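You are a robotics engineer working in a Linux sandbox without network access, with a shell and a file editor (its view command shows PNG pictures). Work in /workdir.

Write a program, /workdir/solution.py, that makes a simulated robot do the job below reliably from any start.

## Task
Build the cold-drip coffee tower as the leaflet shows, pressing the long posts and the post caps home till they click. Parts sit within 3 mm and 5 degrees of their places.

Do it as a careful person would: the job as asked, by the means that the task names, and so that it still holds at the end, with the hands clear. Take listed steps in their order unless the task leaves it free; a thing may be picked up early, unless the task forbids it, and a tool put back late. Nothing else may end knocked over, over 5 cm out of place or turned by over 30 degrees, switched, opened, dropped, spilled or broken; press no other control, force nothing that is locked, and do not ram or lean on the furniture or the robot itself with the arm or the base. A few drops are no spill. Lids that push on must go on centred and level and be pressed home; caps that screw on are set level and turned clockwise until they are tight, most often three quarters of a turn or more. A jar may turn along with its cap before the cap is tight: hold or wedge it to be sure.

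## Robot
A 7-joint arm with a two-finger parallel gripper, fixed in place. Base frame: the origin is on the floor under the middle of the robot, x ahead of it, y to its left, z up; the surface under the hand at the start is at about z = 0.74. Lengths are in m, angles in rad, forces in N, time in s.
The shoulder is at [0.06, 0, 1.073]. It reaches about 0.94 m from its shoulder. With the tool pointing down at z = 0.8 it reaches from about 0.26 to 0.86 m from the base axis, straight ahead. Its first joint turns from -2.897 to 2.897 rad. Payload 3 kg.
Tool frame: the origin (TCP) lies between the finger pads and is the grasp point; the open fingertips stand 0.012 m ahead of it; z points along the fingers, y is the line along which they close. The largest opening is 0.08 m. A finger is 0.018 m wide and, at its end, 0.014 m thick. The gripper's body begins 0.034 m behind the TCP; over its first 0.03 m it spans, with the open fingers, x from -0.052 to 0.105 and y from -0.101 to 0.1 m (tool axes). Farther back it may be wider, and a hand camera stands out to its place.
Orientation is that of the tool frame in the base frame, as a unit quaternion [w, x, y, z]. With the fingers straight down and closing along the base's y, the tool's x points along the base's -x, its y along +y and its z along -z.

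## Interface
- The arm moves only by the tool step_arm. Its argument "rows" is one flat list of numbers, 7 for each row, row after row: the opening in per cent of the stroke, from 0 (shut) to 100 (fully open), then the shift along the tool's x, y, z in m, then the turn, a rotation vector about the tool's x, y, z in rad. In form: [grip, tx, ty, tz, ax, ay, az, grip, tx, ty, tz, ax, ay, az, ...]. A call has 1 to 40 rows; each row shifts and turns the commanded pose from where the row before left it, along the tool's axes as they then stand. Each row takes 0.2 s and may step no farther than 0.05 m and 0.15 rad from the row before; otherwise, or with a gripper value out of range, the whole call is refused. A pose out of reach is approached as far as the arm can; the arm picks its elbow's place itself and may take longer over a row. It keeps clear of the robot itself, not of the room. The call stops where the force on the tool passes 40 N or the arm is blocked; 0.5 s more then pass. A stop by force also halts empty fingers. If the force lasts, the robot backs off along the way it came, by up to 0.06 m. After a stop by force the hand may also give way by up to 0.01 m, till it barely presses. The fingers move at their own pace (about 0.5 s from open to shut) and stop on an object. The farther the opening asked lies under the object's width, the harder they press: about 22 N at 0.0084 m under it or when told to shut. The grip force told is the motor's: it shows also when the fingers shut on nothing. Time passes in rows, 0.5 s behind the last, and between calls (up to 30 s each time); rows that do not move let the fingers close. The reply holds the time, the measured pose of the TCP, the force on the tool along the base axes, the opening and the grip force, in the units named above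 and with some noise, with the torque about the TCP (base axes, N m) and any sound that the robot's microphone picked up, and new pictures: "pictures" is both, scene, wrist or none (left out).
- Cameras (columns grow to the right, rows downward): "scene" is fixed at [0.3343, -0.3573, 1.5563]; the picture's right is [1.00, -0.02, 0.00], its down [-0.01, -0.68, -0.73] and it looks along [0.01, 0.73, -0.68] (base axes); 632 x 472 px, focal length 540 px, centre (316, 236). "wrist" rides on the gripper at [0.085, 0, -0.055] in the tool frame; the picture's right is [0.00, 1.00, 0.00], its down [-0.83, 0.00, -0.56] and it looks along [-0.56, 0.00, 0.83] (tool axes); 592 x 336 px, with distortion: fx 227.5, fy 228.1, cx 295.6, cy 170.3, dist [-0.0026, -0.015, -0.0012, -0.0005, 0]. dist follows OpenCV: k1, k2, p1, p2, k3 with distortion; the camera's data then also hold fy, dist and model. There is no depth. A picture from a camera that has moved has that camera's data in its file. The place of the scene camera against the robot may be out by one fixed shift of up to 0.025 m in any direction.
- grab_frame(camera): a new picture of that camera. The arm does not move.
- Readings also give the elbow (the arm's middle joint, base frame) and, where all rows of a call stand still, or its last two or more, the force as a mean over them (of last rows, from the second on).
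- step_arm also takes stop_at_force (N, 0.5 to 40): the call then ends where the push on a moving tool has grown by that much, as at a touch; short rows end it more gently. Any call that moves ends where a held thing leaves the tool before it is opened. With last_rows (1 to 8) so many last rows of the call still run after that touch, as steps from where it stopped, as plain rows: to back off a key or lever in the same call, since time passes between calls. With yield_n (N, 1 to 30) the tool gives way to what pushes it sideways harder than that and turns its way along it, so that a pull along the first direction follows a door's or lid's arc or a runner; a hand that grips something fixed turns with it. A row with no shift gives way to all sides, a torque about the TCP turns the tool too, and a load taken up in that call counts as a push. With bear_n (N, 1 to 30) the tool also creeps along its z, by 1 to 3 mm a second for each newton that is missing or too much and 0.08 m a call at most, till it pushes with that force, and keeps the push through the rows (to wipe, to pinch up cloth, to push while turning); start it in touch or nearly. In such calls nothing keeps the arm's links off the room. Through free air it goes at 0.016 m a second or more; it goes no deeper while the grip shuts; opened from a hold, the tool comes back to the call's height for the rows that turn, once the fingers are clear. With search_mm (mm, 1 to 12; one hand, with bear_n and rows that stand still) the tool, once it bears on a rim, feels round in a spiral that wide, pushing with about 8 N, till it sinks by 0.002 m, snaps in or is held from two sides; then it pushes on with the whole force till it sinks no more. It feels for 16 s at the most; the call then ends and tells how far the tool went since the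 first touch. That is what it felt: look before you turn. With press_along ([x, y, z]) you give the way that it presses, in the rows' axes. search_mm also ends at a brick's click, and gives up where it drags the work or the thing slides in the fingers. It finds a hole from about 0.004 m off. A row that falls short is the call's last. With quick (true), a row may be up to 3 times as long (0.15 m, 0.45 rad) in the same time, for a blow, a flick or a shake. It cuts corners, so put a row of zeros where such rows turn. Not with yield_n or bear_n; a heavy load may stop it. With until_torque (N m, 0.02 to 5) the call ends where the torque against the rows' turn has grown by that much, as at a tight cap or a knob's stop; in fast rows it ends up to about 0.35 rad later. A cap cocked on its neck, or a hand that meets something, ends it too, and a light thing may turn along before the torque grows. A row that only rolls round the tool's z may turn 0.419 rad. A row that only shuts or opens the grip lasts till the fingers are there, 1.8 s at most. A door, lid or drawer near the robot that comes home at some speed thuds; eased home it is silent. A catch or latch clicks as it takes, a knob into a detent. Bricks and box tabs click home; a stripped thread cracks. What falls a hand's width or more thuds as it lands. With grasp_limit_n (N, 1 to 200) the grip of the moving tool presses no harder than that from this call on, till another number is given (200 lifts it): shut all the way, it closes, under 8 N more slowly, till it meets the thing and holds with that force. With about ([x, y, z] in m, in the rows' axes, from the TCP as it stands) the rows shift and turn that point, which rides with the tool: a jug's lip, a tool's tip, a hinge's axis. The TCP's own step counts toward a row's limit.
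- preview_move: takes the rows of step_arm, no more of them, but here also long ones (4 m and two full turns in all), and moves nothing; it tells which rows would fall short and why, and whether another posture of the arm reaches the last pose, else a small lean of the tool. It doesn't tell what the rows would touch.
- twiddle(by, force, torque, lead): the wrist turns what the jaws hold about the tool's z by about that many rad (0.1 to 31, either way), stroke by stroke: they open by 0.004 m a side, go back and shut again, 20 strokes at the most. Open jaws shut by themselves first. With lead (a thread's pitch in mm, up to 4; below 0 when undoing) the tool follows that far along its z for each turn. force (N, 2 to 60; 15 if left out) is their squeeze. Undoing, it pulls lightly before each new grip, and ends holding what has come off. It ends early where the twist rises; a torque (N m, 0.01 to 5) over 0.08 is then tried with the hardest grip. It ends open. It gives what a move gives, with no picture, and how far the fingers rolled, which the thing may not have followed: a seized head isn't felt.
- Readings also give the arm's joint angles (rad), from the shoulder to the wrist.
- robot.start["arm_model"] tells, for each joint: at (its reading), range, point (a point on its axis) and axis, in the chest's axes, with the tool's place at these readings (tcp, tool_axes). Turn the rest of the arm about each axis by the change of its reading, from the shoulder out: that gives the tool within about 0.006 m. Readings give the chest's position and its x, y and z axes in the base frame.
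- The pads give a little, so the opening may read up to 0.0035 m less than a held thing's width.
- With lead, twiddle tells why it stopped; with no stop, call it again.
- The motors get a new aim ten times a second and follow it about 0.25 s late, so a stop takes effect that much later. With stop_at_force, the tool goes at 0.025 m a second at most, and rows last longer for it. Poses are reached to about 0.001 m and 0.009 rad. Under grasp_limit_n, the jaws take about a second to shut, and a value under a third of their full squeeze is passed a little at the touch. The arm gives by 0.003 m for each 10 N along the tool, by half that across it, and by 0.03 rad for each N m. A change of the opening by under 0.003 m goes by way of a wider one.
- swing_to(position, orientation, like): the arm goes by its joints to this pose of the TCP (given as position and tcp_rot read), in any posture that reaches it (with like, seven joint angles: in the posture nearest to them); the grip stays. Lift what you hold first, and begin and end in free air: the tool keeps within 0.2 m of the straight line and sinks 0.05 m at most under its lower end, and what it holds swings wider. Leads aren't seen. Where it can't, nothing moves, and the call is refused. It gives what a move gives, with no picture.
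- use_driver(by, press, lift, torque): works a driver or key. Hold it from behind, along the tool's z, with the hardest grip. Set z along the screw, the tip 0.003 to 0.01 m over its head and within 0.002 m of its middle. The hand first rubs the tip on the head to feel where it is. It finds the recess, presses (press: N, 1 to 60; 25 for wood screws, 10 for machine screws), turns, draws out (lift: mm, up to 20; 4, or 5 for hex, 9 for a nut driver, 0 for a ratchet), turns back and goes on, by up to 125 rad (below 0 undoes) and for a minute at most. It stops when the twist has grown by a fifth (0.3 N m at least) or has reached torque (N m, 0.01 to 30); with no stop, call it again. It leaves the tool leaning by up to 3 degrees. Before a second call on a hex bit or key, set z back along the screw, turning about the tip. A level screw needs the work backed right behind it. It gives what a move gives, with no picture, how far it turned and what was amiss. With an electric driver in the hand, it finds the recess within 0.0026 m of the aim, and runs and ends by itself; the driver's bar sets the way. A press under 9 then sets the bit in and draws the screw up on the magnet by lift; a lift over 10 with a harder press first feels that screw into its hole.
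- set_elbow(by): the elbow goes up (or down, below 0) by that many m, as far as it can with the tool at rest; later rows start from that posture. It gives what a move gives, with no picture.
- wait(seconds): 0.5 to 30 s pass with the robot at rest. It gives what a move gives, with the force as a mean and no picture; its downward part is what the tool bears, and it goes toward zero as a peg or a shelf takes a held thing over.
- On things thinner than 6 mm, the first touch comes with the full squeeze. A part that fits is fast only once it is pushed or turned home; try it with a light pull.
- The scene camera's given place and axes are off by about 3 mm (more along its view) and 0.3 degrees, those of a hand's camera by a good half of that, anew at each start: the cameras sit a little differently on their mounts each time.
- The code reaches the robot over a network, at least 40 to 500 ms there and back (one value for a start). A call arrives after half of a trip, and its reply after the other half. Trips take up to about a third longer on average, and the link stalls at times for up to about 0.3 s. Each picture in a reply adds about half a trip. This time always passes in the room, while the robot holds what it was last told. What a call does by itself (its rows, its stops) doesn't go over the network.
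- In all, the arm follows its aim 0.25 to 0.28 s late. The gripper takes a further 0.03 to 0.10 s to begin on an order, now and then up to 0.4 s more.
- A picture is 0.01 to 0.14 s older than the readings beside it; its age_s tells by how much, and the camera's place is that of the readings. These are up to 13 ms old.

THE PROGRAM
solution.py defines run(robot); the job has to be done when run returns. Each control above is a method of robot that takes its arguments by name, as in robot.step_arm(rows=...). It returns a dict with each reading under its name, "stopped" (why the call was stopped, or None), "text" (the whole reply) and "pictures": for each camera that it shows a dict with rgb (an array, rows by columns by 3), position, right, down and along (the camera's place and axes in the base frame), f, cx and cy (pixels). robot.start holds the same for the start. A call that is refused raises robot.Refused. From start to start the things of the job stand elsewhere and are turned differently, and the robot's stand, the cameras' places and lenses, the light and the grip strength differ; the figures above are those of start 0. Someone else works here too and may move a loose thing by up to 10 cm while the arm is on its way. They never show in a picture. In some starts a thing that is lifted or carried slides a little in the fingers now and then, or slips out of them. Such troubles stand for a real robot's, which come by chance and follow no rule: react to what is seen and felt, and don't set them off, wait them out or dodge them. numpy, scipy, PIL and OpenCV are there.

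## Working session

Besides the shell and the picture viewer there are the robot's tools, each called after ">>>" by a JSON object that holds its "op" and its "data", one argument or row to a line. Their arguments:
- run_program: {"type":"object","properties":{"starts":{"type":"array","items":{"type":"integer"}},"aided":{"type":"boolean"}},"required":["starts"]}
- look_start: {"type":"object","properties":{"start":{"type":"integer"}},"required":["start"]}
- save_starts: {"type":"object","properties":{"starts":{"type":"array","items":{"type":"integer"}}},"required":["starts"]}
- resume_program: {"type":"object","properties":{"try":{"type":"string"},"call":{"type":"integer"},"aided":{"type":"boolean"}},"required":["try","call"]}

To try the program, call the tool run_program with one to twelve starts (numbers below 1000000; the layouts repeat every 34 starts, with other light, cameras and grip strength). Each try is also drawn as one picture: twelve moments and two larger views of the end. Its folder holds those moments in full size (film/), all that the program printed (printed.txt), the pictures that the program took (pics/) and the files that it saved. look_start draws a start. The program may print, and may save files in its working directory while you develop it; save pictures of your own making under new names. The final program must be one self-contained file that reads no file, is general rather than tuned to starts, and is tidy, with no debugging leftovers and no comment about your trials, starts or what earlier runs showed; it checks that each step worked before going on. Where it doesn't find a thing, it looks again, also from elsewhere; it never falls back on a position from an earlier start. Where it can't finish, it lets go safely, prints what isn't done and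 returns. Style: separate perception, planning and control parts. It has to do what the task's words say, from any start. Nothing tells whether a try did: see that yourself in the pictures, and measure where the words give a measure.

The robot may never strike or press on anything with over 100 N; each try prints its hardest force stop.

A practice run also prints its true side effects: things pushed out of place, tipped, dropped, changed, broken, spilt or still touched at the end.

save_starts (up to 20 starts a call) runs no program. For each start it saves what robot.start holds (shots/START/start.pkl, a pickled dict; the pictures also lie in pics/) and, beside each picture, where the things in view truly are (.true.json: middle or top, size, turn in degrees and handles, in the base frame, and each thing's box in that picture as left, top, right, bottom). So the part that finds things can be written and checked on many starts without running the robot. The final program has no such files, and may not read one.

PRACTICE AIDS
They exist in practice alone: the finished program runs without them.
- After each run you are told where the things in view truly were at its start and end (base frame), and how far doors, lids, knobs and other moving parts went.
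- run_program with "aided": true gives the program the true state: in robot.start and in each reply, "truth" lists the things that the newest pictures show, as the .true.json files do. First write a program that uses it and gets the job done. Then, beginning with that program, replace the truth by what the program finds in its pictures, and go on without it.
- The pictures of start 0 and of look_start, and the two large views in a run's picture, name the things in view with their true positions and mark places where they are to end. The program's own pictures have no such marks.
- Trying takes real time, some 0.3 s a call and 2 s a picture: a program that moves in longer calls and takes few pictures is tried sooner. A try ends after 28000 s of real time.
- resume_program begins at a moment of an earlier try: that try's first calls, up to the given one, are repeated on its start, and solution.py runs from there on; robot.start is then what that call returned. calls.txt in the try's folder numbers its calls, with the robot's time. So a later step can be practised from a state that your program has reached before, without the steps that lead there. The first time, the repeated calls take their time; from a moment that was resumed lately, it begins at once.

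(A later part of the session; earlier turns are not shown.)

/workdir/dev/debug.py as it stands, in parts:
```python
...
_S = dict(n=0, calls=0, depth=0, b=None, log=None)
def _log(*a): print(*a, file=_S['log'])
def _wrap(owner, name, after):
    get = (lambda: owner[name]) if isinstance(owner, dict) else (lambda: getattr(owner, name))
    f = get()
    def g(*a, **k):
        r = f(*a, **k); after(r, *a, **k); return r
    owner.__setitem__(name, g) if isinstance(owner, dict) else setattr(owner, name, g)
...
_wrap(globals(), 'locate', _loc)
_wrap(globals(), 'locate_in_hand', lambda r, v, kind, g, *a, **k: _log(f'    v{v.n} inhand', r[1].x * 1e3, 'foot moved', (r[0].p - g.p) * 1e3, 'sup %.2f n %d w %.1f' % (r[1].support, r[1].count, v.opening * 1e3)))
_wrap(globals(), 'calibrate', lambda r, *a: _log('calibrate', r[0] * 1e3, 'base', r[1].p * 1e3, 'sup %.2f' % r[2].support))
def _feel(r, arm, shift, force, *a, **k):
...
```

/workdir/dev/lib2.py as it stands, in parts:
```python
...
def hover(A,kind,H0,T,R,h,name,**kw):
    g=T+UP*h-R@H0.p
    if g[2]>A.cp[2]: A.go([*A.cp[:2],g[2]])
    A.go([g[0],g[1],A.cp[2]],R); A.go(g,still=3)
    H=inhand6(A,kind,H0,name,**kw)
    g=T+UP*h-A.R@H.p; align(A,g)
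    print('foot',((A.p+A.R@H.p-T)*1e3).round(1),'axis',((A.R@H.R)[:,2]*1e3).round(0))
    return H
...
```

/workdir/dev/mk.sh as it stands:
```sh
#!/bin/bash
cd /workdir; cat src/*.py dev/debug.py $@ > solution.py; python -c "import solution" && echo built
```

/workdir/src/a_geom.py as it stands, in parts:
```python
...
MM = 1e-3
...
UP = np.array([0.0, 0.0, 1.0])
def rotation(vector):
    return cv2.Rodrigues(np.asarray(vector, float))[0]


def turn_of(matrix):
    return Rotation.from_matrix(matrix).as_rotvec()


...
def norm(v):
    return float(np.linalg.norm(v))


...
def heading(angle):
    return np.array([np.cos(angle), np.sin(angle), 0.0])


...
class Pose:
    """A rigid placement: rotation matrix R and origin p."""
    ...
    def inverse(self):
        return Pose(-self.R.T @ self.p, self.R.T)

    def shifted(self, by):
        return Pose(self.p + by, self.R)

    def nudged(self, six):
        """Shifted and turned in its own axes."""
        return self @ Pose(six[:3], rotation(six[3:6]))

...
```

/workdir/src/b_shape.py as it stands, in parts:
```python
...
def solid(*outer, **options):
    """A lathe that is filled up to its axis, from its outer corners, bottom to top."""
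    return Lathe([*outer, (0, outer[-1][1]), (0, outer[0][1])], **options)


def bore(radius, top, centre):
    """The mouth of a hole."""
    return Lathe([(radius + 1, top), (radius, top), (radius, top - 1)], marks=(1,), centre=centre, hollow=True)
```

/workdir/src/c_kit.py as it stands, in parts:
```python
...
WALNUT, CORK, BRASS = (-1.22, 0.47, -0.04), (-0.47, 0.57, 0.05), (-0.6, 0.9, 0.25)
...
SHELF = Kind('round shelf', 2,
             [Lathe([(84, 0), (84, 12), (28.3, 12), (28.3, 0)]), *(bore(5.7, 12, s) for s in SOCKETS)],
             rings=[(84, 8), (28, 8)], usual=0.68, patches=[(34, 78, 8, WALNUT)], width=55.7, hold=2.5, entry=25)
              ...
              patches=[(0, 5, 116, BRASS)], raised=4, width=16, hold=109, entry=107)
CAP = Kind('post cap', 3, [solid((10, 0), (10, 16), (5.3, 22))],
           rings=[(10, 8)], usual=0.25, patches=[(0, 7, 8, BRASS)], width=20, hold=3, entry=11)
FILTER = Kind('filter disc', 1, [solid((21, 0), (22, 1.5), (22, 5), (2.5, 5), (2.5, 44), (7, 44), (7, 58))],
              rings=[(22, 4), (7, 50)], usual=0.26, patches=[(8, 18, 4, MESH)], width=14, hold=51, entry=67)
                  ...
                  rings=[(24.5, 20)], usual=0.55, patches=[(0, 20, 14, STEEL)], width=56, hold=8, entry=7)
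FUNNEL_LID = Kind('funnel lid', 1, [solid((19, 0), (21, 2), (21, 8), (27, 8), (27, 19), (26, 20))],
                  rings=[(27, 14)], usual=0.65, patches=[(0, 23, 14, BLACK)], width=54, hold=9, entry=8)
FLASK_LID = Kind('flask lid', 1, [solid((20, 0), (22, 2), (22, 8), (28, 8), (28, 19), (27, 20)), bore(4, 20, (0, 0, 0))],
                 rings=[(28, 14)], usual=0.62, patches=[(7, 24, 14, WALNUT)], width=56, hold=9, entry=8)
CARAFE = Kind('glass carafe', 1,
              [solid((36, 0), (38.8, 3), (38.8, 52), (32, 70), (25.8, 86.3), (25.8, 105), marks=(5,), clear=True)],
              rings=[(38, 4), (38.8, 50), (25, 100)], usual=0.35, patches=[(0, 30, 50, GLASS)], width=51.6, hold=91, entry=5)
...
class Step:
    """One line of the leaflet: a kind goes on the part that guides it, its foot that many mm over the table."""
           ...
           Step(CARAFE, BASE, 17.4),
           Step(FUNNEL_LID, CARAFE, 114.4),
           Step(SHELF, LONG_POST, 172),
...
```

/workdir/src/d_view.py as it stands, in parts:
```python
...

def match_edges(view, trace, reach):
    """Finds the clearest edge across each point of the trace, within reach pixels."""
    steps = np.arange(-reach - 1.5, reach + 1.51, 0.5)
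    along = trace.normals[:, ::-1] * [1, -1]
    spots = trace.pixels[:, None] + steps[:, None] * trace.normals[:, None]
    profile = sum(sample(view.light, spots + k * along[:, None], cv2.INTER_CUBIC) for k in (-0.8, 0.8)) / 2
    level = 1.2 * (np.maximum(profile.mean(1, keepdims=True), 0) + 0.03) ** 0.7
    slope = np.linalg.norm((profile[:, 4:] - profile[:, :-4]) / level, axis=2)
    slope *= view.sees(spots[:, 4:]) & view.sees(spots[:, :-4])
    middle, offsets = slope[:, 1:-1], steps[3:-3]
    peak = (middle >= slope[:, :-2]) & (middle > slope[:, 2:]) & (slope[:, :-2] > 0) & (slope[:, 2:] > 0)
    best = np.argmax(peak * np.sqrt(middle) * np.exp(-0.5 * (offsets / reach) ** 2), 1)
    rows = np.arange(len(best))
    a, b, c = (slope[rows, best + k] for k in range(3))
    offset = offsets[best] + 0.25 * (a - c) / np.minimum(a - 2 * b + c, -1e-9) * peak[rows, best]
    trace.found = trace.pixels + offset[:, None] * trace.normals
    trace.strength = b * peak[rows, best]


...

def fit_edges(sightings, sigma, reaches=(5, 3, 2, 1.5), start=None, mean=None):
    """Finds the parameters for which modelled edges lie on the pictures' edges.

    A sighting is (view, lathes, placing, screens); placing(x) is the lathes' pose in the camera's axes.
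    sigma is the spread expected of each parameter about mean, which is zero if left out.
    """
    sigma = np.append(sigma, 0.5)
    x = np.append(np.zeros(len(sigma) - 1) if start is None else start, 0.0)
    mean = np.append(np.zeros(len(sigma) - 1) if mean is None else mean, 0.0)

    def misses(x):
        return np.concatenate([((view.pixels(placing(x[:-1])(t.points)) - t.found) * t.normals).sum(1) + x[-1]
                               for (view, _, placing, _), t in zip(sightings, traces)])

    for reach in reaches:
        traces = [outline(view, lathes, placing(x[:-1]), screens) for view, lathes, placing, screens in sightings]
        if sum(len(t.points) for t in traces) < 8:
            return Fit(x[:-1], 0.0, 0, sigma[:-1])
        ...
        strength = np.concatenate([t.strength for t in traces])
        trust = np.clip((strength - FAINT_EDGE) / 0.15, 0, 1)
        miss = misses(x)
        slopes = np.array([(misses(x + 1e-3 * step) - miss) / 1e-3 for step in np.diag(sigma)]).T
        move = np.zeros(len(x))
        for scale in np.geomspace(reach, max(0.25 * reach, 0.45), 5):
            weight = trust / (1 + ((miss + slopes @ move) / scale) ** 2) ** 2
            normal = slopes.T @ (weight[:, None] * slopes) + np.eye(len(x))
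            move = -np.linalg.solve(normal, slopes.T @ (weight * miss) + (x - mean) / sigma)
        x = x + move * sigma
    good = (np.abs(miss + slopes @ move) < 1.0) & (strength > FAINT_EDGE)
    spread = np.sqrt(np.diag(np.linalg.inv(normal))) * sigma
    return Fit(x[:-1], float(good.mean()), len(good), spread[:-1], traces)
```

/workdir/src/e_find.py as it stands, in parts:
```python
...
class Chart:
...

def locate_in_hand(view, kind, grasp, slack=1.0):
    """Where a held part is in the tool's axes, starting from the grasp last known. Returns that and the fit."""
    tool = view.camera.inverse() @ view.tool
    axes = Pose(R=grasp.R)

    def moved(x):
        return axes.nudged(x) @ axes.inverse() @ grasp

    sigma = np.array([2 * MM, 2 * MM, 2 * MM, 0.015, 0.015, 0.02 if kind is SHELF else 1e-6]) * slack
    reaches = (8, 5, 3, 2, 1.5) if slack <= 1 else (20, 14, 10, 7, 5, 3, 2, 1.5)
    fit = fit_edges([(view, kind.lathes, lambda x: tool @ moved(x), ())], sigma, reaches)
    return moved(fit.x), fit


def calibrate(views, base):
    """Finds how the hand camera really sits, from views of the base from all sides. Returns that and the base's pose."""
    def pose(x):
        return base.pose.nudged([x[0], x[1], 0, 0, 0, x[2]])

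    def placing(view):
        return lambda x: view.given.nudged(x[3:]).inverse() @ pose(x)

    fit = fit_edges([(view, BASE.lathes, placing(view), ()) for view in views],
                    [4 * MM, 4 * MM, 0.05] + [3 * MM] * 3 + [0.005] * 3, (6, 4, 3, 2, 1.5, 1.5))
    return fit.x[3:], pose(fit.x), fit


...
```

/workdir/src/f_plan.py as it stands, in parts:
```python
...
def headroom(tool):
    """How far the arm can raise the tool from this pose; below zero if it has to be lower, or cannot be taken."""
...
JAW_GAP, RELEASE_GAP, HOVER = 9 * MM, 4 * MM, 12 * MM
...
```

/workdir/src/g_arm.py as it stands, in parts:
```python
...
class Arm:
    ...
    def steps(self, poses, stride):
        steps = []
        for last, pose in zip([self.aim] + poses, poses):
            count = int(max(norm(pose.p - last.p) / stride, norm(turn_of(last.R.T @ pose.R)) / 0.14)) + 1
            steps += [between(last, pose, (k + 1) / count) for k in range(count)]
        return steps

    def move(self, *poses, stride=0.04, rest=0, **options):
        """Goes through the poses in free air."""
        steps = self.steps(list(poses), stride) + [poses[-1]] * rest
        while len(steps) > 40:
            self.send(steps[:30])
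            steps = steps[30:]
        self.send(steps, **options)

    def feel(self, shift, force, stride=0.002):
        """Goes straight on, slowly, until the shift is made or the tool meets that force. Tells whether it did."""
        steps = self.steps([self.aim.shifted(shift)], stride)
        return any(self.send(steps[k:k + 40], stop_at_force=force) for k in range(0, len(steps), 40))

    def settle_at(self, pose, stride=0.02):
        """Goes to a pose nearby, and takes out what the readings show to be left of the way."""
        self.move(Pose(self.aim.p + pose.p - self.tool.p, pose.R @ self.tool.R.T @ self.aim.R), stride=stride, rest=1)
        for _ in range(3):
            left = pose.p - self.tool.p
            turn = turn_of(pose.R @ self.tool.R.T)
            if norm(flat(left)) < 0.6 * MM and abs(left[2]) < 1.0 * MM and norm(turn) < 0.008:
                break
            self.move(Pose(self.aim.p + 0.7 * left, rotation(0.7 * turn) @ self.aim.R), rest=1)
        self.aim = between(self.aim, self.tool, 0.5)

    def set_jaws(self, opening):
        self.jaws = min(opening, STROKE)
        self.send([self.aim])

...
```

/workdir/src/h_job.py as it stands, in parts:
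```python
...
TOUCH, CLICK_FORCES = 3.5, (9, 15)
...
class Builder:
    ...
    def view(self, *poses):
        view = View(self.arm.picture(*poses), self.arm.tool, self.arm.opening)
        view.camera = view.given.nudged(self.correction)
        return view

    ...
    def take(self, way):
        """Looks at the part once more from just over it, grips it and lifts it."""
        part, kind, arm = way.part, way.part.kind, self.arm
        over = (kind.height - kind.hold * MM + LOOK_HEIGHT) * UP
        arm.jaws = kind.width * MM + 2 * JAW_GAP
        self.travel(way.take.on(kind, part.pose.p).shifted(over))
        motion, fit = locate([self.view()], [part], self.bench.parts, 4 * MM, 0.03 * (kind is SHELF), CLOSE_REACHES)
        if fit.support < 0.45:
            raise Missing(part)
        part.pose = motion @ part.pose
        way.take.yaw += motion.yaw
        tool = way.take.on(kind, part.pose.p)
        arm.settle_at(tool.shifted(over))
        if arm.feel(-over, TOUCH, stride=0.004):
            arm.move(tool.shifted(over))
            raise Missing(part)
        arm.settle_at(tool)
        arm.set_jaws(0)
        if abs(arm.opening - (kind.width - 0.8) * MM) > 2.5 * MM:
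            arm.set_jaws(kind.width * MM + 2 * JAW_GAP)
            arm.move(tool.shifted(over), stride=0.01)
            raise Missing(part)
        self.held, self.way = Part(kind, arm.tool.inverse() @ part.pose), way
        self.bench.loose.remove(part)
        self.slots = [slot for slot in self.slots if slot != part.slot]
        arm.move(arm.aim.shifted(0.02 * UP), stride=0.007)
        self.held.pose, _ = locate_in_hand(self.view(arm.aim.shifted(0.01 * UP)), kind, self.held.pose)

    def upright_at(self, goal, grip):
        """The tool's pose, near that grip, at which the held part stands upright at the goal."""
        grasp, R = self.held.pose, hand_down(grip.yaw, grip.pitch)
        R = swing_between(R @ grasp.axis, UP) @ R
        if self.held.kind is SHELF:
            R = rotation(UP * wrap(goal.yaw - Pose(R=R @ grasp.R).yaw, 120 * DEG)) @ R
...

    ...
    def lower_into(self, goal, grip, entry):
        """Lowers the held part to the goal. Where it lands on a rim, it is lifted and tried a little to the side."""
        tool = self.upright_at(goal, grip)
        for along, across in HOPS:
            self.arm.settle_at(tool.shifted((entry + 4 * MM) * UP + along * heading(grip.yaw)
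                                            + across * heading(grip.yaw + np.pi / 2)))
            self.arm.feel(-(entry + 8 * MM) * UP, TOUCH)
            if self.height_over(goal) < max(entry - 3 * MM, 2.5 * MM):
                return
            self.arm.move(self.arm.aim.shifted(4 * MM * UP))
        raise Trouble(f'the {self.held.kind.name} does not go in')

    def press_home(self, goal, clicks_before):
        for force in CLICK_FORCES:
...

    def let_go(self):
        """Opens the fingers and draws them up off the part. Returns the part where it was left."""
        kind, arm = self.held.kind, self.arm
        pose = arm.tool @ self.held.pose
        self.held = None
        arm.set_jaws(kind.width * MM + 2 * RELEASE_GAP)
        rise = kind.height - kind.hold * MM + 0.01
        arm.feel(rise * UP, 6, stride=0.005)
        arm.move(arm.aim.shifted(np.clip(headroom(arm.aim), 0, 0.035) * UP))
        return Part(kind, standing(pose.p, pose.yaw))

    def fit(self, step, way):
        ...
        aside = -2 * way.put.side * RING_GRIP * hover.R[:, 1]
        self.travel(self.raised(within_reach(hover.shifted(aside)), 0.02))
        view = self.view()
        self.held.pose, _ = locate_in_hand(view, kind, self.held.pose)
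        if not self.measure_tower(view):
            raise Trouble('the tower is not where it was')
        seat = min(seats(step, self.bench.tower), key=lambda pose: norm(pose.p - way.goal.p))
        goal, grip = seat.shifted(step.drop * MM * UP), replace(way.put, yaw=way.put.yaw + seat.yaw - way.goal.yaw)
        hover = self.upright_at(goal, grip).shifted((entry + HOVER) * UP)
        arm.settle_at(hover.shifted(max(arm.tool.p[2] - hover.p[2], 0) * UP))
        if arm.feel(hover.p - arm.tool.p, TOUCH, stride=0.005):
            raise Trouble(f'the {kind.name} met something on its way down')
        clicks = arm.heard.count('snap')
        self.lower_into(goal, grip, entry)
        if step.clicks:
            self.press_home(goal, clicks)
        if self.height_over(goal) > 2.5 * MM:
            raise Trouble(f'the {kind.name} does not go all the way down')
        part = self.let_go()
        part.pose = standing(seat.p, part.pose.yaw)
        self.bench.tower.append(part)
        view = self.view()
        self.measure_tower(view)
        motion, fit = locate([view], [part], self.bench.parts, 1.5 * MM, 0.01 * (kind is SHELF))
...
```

View /workdir/view/a.png

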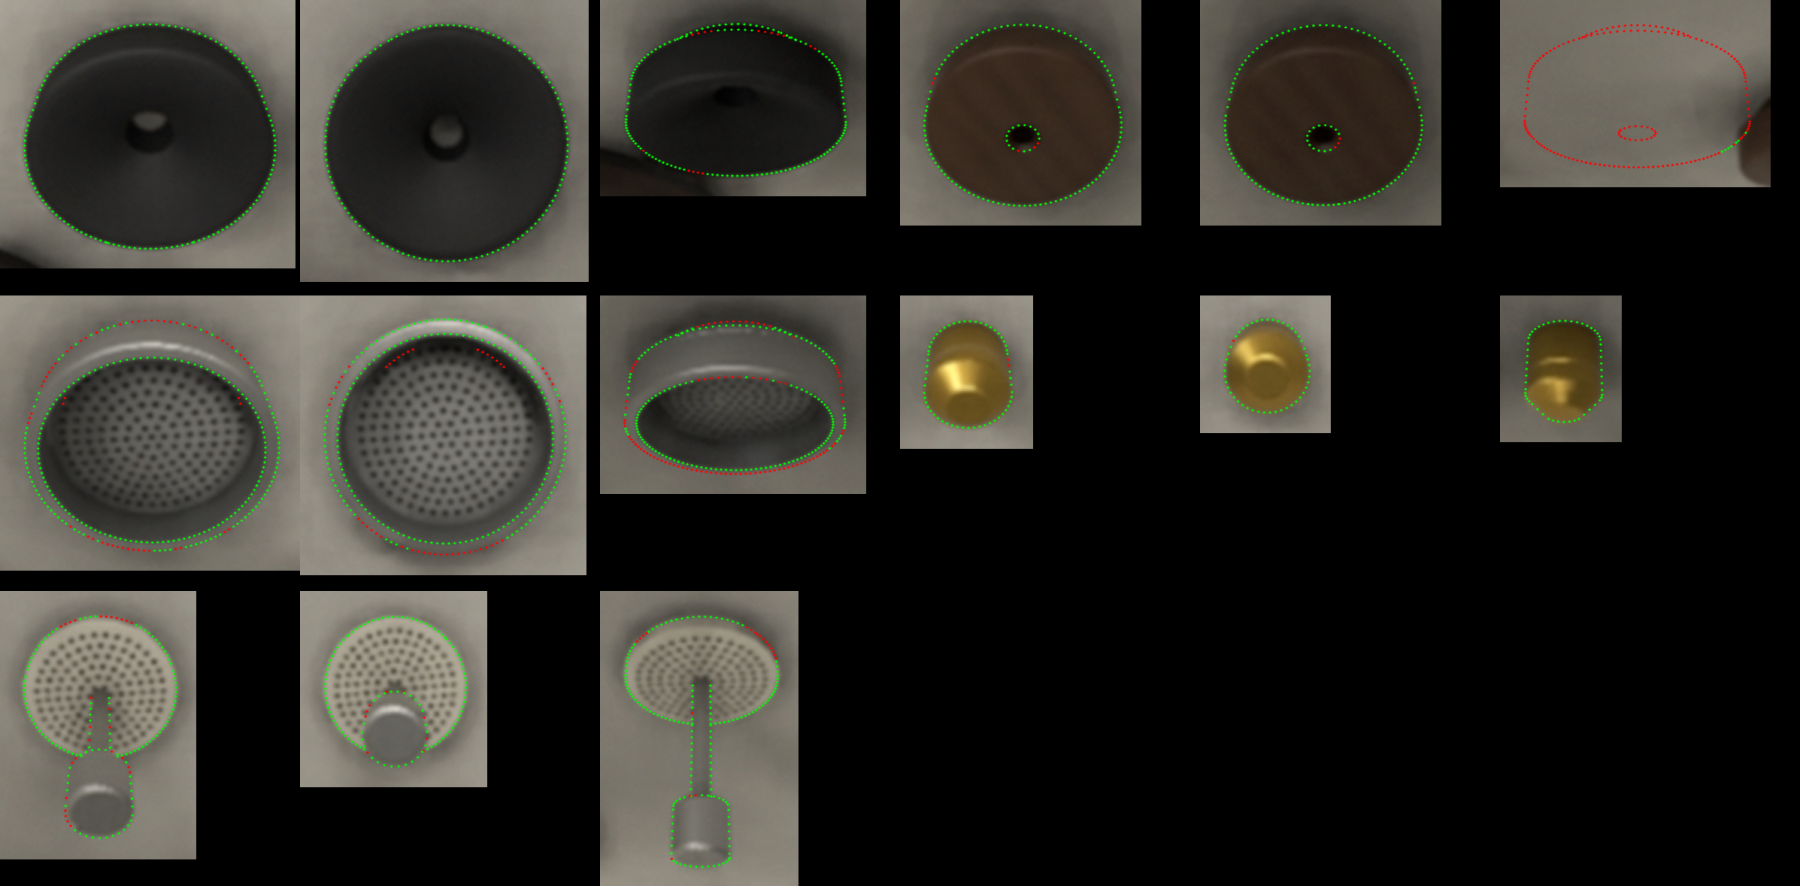

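```bash
cd /workdir; python - <<'E'
s=open('src/c_kit.py').read()
s=s.replace("solid((19, 0), (21, 2), (21, 8), (27, 8), (27, 19), (26, 20))","solid((20, 0), (22, 2), (22, 8), (27.8, 8), (27.8, 19), (26.8, 20))").replace("rings=[(27, 14)]","rings=[(28, 14)]").replace("BLACK)], width=54,","BLACK)], width=55,")
s=s.replace("solid((20, 0), (22, 2), (22, 8), (28, 8), (28, 19), (27, 20)), bore(4, 20, (0, 0, 0))","solid((20, 0), (22, 2), (22, 8), (28.8, 8), (28.8, 19), (27.8, 20)), bore(4.5, 20, (0, 0, 0))").replace("rings=[(28, 14)], usual=0.62","rings=[(29, 14)], usual=0.62").replace("(7, 24, 14, WALNUT)], width=56","(7, 24, 14, WALNUT)], width=57")
s=s.replace("solid((10, 0), (10, 16), (5.3, 22))","solid((10, 0), (10, 16.4), (5.1, 22))").replace("(2.5, 44), (7, 44), (7, 58))","(2.5, 44), (7, 44), (7, 57.5))")
s=s.replace("Step(FUNNEL_LID, CARAFE, 114.4)","Step(FUNNEL_LID, CARAFE, 114.2)")
open('src/c_kit.py','w').write(s)
s=open('src/d_view.py').read()
s=s.replace("""            match_edges(view, trace, reach)
        strength""","""            trace.pixels += x[-1] * trace.normals
            match_edges(view, trace, reach)
        strength""")
s=s.replace("""    sigma is the spread expected of each parameter about mean, which is zero if left out.
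""","""    sigma is the spread expected of each parameter. One more, by how much the edges look too far out, is added.
""").replace("def fit_edges(sightings, sigma, reaches=(5, 3, 2, 1.5), start=None, mean=None):","def fit_edges(sightings, sigma, reaches):")
s=s.replace("""    x = np.append(np.zeros(len(sigma) - 1) if start is None else start, 0.0)
    mean = np.append(np.zeros(len(sigma) - 1) if mean is None else mean, 0.0)
""","""    x = np.zeros(len(sigma))
""").replace("(x - mean) / sigma","x / sigma")
open('src/d_view.py','w').write(s)
s=open('src/e_find.py').read()
a=s.index('def locate_in_hand'); b=s.index('def calibrate')
s=s[:a]+'''def fit_in_hand(view, kind, grasp, spread, reaches):
    tool = view.camera.inverse() @ view.tool
    axes = Pose(R=grasp.R)

    def moved(x):
        return axes.nudged(x) @ axes.inverse() @ grasp

    fit = fit_edges([(view, kind.lathes, lambda x: tool @ moved(x), ())],
                    [*spread, 0.02 if kind is SHELF else 1e-6], reaches)
    return moved(fit.x), fit


def locate_in_hand(view, kind, grasp):
    """Where a held part is in the tool's axes, starting from the grasp last known."""
    firm, firm_fit = fit_in_hand(view, kind, grasp, [1 * MM, 1 * MM, 0.2 * MM, 0.006, 0.006], (6, 4, 3, 2, 1.5))
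    slid, slid_fit = fit_in_hand(view, kind, grasp, [3 * MM, 3 * MM, 5 * MM, 0.04, 0.04], (20, 14, 10, 7, 5, 3, 2, 1.5))
    return slid if slid_fit.support > firm_fit.support + 0.1 else firm


'''+s[b:]
open('src/e_find.py','w').write(s)
s=open('src/h_job.py').read()
s=s.replace("self.held.pose, _ = locate_in_hand","self.held.pose = locate_in_hand")
s=s.replace("""        arm.settle_at(tool.shifted(over))
        if arm.feel(-over, TOUCH, stride=0.004):""","""        arm.correct(tool.shifted(over))
        if arm.feel(-over, TOUCH, stride=0.005):""")
s=s.replace("        arm.settle_at(tool)\n","        arm.settle_at(tool, 1.0 * MM)\n")
s=s.replace("""        arm.move(arm.aim.shifted(0.02 * UP), stride=0.007)
        self.held.pose = locate_in_hand(self.view(arm.aim.shifted(0.01 * UP)), kind, self.held.pose)
""","""        view = self.view(*(arm.aim.shifted(rise * MM * UP) for rise in (4, 10, 18, 30)))
        self.held.pose = locate_in_hand(view, kind, self.held.pose)
""")
s=s.replace("""                                            + across * heading(grip.yaw + np.pi / 2)))""","""                                            + across * heading(grip.yaw + np.pi / 2)), 0.6 * MM)""")
s=s.replace("""        hover = self.upright_at(goal, grip).shifted((entry + HOVER) * UP)
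        arm.settle_at(hover.shifted(max(arm.tool.p[2] - hover.p[2], 0) * UP))
        if arm.feel(hover.p - arm.tool.p, TOUCH, stride=0.005):
""","""        hover = self.upright_at(goal, grip).shifted((entry + HOVER) * UP)
        down = max(arm.tool.p[2] - hover.p[2], 0) * UP
        arm.correct(hover.shifted(down))
        if arm.feel(-down, TOUCH, stride=0.005):
""")
s=s.replace("""        if step.clicks:
            self.press_home(goal, clicks)""","""        if step.clicks:
            self.press_home(goal, clicks)""")
s=s.replace("""        arm.feel(rise * UP, 6, stride=0.005)
        arm.move(arm.aim.shifted(np.clip(headroom(arm.aim), 0, 0.035) * UP))
""","""        arm.move(arm.aim.shifted(rise * UP), arm.aim.shifted(np.clip(headroom(arm.aim), rise, rise + 0.035) * UP), stride=0.01)
""")
open('src/h_job.py','w').write(s)
s=open('src/g_arm.py').read()
a=s.index('    def settle_at'); b=s.index('    def set_jaws')
s=s[:a]+'''    def correct(self, pose, share=1.0):
        """Makes the move that the readings show to be left to a pose nearby, or a share of it."""
        self.move(Pose(self.aim.p + share * (pose.p - self.tool.p),
                       rotation(share * turn_of(pose.R @ self.tool.R.T)) @ self.aim.R), stride=0.02, rest=1)

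    def settle_at(self, pose, tolerance):
        for share in (1.0, 0.7, 0.6, 0.5):
            left = pose.p - self.tool.p
            if norm(left * [1, 1, 0.5]) < tolerance and norm(turn_of(pose.R @ self.tool.R.T)) < 0.008:
                break
            self.correct(pose, share)

'''+s[b:]
s=s.replace('''        steps = self.steps([self.aim.shifted(shift)], stride)
''','''        steps = self.steps([self.aim.shifted(shift)], stride) if norm(shift) > 0.5 * MM else []
''')
open('src/g_arm.py','w').write(s)
s=open('dev/debug.py').read()
a=s.index("_wrap(globals(), 'locate_in_hand'"); b=s.index("_wrap(globals(), 'calibrate'")
s=s[:a]+'''_wrap(globals(), 'fit_in_hand', lambda r, v, kind, g, sp, *a: _log(f'    v{v.n} inhand', 'firm' if sp[2] < .001 else 'slid', r[1].x * 1e3, 'foot', (r[0].p - g.p) * 1e3, 'sup %.2f n %d w %.1f' % (r[1].support, r[1].count, v.opening * 1e3)))
def _corr(r, arm, pose, share=1.0): _S.setdefault('res', []).append('%.1f/%.0f' % (norm((pose.p - arm.tool.p) * [1, 1, .5]) * 1e3, norm(turn_of(pose.R @ arm.tool.R.T)) * 1e3))
_wrap(Arm, 'correct', _corr)
_wrap(Arm, 'settle_at', lambda *a: _log('    settle', *_S.pop('res', [])))
'''+s[b:]
open('dev/debug.py','w').write(s)
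E
dev/mk.sh
```

```text
built
```

>>> {"op": "run_program", "data": {
  "starts": [3,13,6]
}}

```text
start 3: the program ran to its end; ended at 410 s after 144 calls; force stops 0; side effects: drip shelf0 is still touched; picture: runs/022_start3/film.png
truly, at the start (base frame, m): tower base middle [0.545, 0.415, 0.751], turned -72.0 degrees; short post middle [0.666, 0.289, 0.822], turned -58.0 degrees; short post middle [0.696, 0.242, 0.822], turned -58.0 degrees; short post middle [0.726, 0.195, 0.822], turned -58.0 degrees; round shelf middle [0.359, 0.564, 0.746], turned -52.0 degrees; round shelf middle [0.047, 0.62, 0.746], turned 59.0 degrees; glass carafe middle [0.408, 0.181, 0.792], turned -82.0 degrees; funnel lid middle [0.298, 0.415, 0.75], turned 43.0 degrees; grounds cylinder middle [0.538, 0.04, 0.777], turned 117.0 degrees; filter disc middle [0.242, 0.347, 0.769], turned 136.0 degrees; shower lid middle [0.15, 0.481, 0.749], turned -51.0 degrees; water flask middle [0.685, -0.059, 0.792], turned -99.0 degrees; flask lid middle [0.256, 0.758, 0.75], turned 61.0 degrees; valve needle middle [0.754, 0.149, 0.807], turned -58.0 degrees; long post middle [0.723, 0.304, 0.839], turned -58.0 degrees; post cap middle [0.367, 0.389, 0.751], turned 119.0 degrees
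truly, at the end (base frame, m): tower base middle [0.545, 0.415, 0.751], turned -72.0 degrees; short post middle [0.666, 0.289, 0.822], turned -58.0 degrees; short post middle [0.696, 0.242, 0.822], turned -58.0 degrees; short post middle [0.726, 0.195, 0.822], turned -58.0 degrees; round shelf middle [0.546, 0.415, 0.924], turned -72.0 degrees; round shelf middle [0.047, 0.62, 0.746], turned 59.0 degrees; glass carafe middle [0.543, 0.416, 0.809], turned -95.0 degrees; funnel lid middle [0.543, 0.415, 0.864], turned 80.0 degrees; grounds cylinder middle [0.538, 0.04, 0.777], turned 117.0 degrees; filter disc middle [0.242, 0.347, 0.769], turned 136.0 degrees; shower lid middle [0.15, 0.481, 0.749], turned -51.0 degrees; water flask middle [0.685, -0.059, 0.792], turned -99.0 degrees; flask lid middle [0.256, 0.758, 0.75], turned 61.0 degrees; valve needle middle [0.754, 0.149, 0.807], turned -58.0 degrees; long post middle [0.607, 0.436, 0.844], turned -122.0 degrees; post cap middle [0.367, 0.389, 0.751], turned 119.0 degrees
Not done: the round shelf does not go all the way down

start 13: the program ran to its end; ended at 538 s after 185 calls; force stops 0; side effects: drip shower is still touched; picture: runs/022_start13/film.png
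truly, at the start (base frame, m): tower base middle [0.461, -0.455, 0.751], turned -63.0 degrees; short post middle [0.31, -0.622, 0.822], turned -134.0 degrees; short post middle [0.271, -0.662, 0.822], turned -134.0 degrees; short post middle [0.232, -0.703, 0.822], turned -134.0 degrees; round shelf middle [0.591, -0.293, 0.746], turned -135.0 degrees; round shelf middle [0.702, -0.052, 0.746], turned -48.0 degrees; glass carafe middle [0.235, -0.504, 0.792], turned 168.0 degrees; funnel lid middle [0.257, -0.358, 0.75], turned -17.0 degrees; grounds cylinder middle [0.154, -0.41, 0.777], turned 140.0 degrees; filter disc middle [0.315, -0.221, 0.769], turned -152.0 degrees; shower lid middle [0.526, -0.163, 0.749], turned 118.0 degrees; water flask middle [0.074, -0.66, 0.792], turned -175.0 degrees; flask lid middle [0.822, -0.139, 0.75], turned -165.0 degrees; valve needle middle [0.195, -0.741, 0.807], turned -134.0 degrees; long post middle [0.338, -0.674, 0.839], turned -134.0 degrees; post cap middle [0.35, -0.325, 0.751], turned 56.0 degrees
truly, at the end (base frame, m): tower base middle [0.461, -0.454, 0.751], turned -63.0 degrees; short post middle [0.31, -0.622, 0.822], turned -134.0 degrees; short post middle [0.271, -0.662, 0.822], turned -134.0 degrees; short post middle [0.232, -0.703, 0.822], turned -134.0 degrees; round shelf middle [0.461, -0.455, 0.918], turned -63.0 degrees; round shelf middle [0.702, -0.052, 0.746], turned -48.0 degrees; glass carafe middle [0.461, -0.454, 0.809], turned 145.0 degrees; funnel lid middle [0.461, -0.453, 0.864], turned 122.0 degrees; grounds cylinder middle [0.436, -0.476, 0.962], turned 155.0 degrees; filter disc middle [0.437, -0.477, 0.961], turned -164.0 degrees; shower lid middle [0.46, -0.454, 1.009],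 turned 75.0 degrees; water flask middle [0.074, -0.66, 0.792], turned -175.0 degrees; flask lid middle [0.822, -0.139, 0.75], turned -165.0 degrees; valve needle middle [0.195, -0.741, 0.807], turned -134.0 degrees; long post middle [0.458, -0.52, 0.844], turned -83.0 degrees; post cap middle [0.35, -0.325, 0.751], turned 56.0 degrees
Not done: the shower lid met something on its way down

start 6: the program ran to its end; ended at 461 s after 175 calls; force stops 0; side effects: drip chamber is still touched; picture: runs/022_start6/film.png
truly, at the start (base frame, m): tower base middle [0.424, 0.388, 0.751], turned 134.0 degrees; short post middle [0.649, 0.327, 0.822], turned -46.0 degrees; short post middle [0.688, 0.286, 0.822], turned -46.0 degrees; short post middle [0.727, 0.246, 0.822], turned -46.0 degrees; round shelf middle [0.294, 0.547, 0.746], turned -43.0 degrees; round shelf middle [0.045, 0.642, 0.746], turned -3.0 degrees; glass carafe middle [0.487, 0.194, 0.792], turned 63.0 degrees; funnel lid middle [0.241, 0.334, 0.75], turned -134.0 degrees; grounds cylinder middle [0.525, 0.01, 0.777], turned -64.0 degrees; filter disc middle [0.198, 0.716, 0.769], turned -133.0 degrees; shower lid middle [0.14, 0.41, 0.749], turned -56.0 degrees; water flask middle [0.691, 0.094, 0.792], turned -150.0 degrees; flask lid middle [0.248, 0.777, 0.75], turned -83.0 degrees; valve needle middle [0.764, 0.208, 0.807], turned -46.0 degrees; long post middle [0.702, 0.353, 0.839], turned -46.0 degrees; post cap middle [0.186, 0.47, 0.751], turned 68.0 degrees
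truly, at the end (base frame, m): tower base middle [0.424, 0.388, 0.751], turned 134.0 degrees; short post middle [0.649, 0.327, 0.822], turned -46.0 degrees; short post middle [0.688, 0.286, 0.822], turned -46.0 degrees; short post middle [0.727, 0.246, 0.822], turned -46.0 degrees; round shelf middle [0.424, 0.388, 0.918], turned 14.0 degrees; round shelf middle [0.045, 0.642, 0.746], turned -3.0 degrees; glass carafe middle [0.424, 0.388, 0.809], turned 17.0 degrees; funnel lid middle [0.424, 0.388, 0.864], turned -80.0 degrees; grounds cylinder middle [0.141, 0.411, 0.797], turned 14.0 degrees; filter disc middle [0.141, 0.411, 0.796], turned -123.0 degrees; shower lid middle [0.14, 0.41, 0.75], turned -56.0 degrees; water flask middle [0.691, 0.094, 0.792], turned -150.0 degrees; flask lid middle [0.248, 0.777, 0.75], turned -83.0 degrees; valve needle middle [0.764, 0.208, 0.807], turned -46.0 degrees; long post middle [0.408, 0.452, 0.844], turned 24.0 degrees; post cap middle [0.186, 0.47, 0.751], turned 68.0 degrees
Not done: the hand met something on its way down
```

```bash
cd /workdir; ls; ls runs | tail -8; ls -la --time-style=full-iso runs/022_start3 | head -40; wc -l src/*.py
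```

```text
dev
pics
runs
shots
solution.py
src
start0
view
018_start5
019_start10
019_start15
020_start3
021_start3
022_start13
022_start3
022_start6
total 12216
drwxr-xr-x  4 agent agent    4096 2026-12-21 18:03:50.056831981 +0000 .
drwxr-xr-x 34 agent agent    4096 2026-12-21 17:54:26.820798500 +0000 ..
-rw-r--r--  1 agent agent    2896 1970-01-01 00:00:00.000000000 +0000 calls.txt
drwxr-xr-x  2 agent agent    4096 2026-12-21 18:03:50.008831978 +0000 film
-rw-r--r--  1 agent agent 1329775 1970-01-01 00:00:00.000000000 +0000 film.png
-rw-r--r--  1 agent agent    6101 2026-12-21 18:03:05.826514826 +0000 log.txt
drwxr-xr-x  2 agent agent    4096 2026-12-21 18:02:39.889595743 +0000 pics
-rw-r--r--  1 agent agent      55 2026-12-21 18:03:05.824829351 +0000 printed.txt
-rw-r--r--  1 agent agent   71175 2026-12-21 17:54:26.799880779 +0000 solution.py
-rw-r--r--  1 agent agent    9355 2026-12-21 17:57:12.546076867 +0000 state020.pkl
-rw-r--r--  1 agent agent    9345 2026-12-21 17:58:09.426877998 +0000 state043.pkl
-rw-r--r--  1 agent agent    9340 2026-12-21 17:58:58.584593251 +0000 state062.pkl
-rw-r--r--  1 agent agent    9334 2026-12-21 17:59:51.212817783 +0000 state083.pkl
-rw-r--r--  1 agent agent    9334 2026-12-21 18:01:01.824804390 +0000 state104.pkl
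-rw-r--r--  1 agent agent    9334 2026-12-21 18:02:02.809689786 +0000 state124.pkl
-rw-r--r--  1 agent agent    9339 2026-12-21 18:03:05.826514826 +0000 state_end.pkl
-rw-r--r--  1 agent agent  260109 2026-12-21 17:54:52.767567904 +0000 v000.pkl
-rw-r--r--  1 agent agent  250843 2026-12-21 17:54:55.555543101 +0000 v001.pkl
-rw-r--r--  1 agent agent  243913 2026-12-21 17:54:58.193002615 +0000 v002.pkl
-rw-r--r--  1 agent agent  264305 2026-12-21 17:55:00.952800529 +0000 v003.pkl
-rw-r--r--  1 agent agent  259606 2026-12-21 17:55:04.144800719 +0000 v004.pkl
-rw-r--r--  1 agent agent  260874 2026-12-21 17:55:07.028800890 +0000 v005.pkl
-rw-r--r--  1 agent agent  256710 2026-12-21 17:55:09.912801062 +0000 v006.pkl
-rw-r--r--  1 agent agent  245599 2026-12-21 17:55:12.352801207 +0000 v007.pkl
-rw-r--r--  1 agent agent  244282 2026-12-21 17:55:14.184845396 +0000 v008.pkl
-rw-r--r--  1 agent agent  233091 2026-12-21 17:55:17.352801504 +0000 v009.pkl
-rw-r--r--  1 agent agent  231361 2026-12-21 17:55:19.385186976 +0000 v010.pkl
-rw-r--r--  1 agent agent  248235 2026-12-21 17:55:22.149613485 +0000 v011.pkl
-rw-r--r--  1 agent agent  254915 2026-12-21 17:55:24.212801912 +0000 v012.pkl
-rw-r--r--  1 agent agent  258554 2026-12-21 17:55:27.896802131 +0000 v013.pkl
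-rw-r--r--  1 agent agent  265735 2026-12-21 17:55:30.601653027 +0000 v014.pkl
-rw-r--r--  1 agent agent  276455 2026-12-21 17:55:34.224802507 +0000 v015.pkl
-rw-r--r--  1 agent agent  283245 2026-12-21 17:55:36.752802657 +0000 v016.pkl
-rw-r--r--  1 agent agent  255735 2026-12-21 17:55:43.694280710 +0000 v017.pkl
-rw-r--r--  1 agent agent  238384 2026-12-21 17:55:48.739198960 +0000 v018.pkl
-rw-r--r--  1 agent agent  256689 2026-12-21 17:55:55.828803791 +0000 v019.pkl
-rw-r--r--  1 agent agent  249723 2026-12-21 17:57:29.770296293 +0000 v020.pkl
-rw-r--r--  1 agent agent  253691 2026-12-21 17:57:37.736809849 +0000 v021.pkl
-rw-r--r--  1 agent agent  253290 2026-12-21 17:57:49.481829324 +0000 v022.pkl
  102 src/a_geom.py
   85 src/b_shape.py
  121 src/c_kit.py
  172 src/d_view.py
  266 src/e_find.py
  307 src/f_plan.py
   92 src/g_arm.py
  280 src/h_job.py
 1425 total
```

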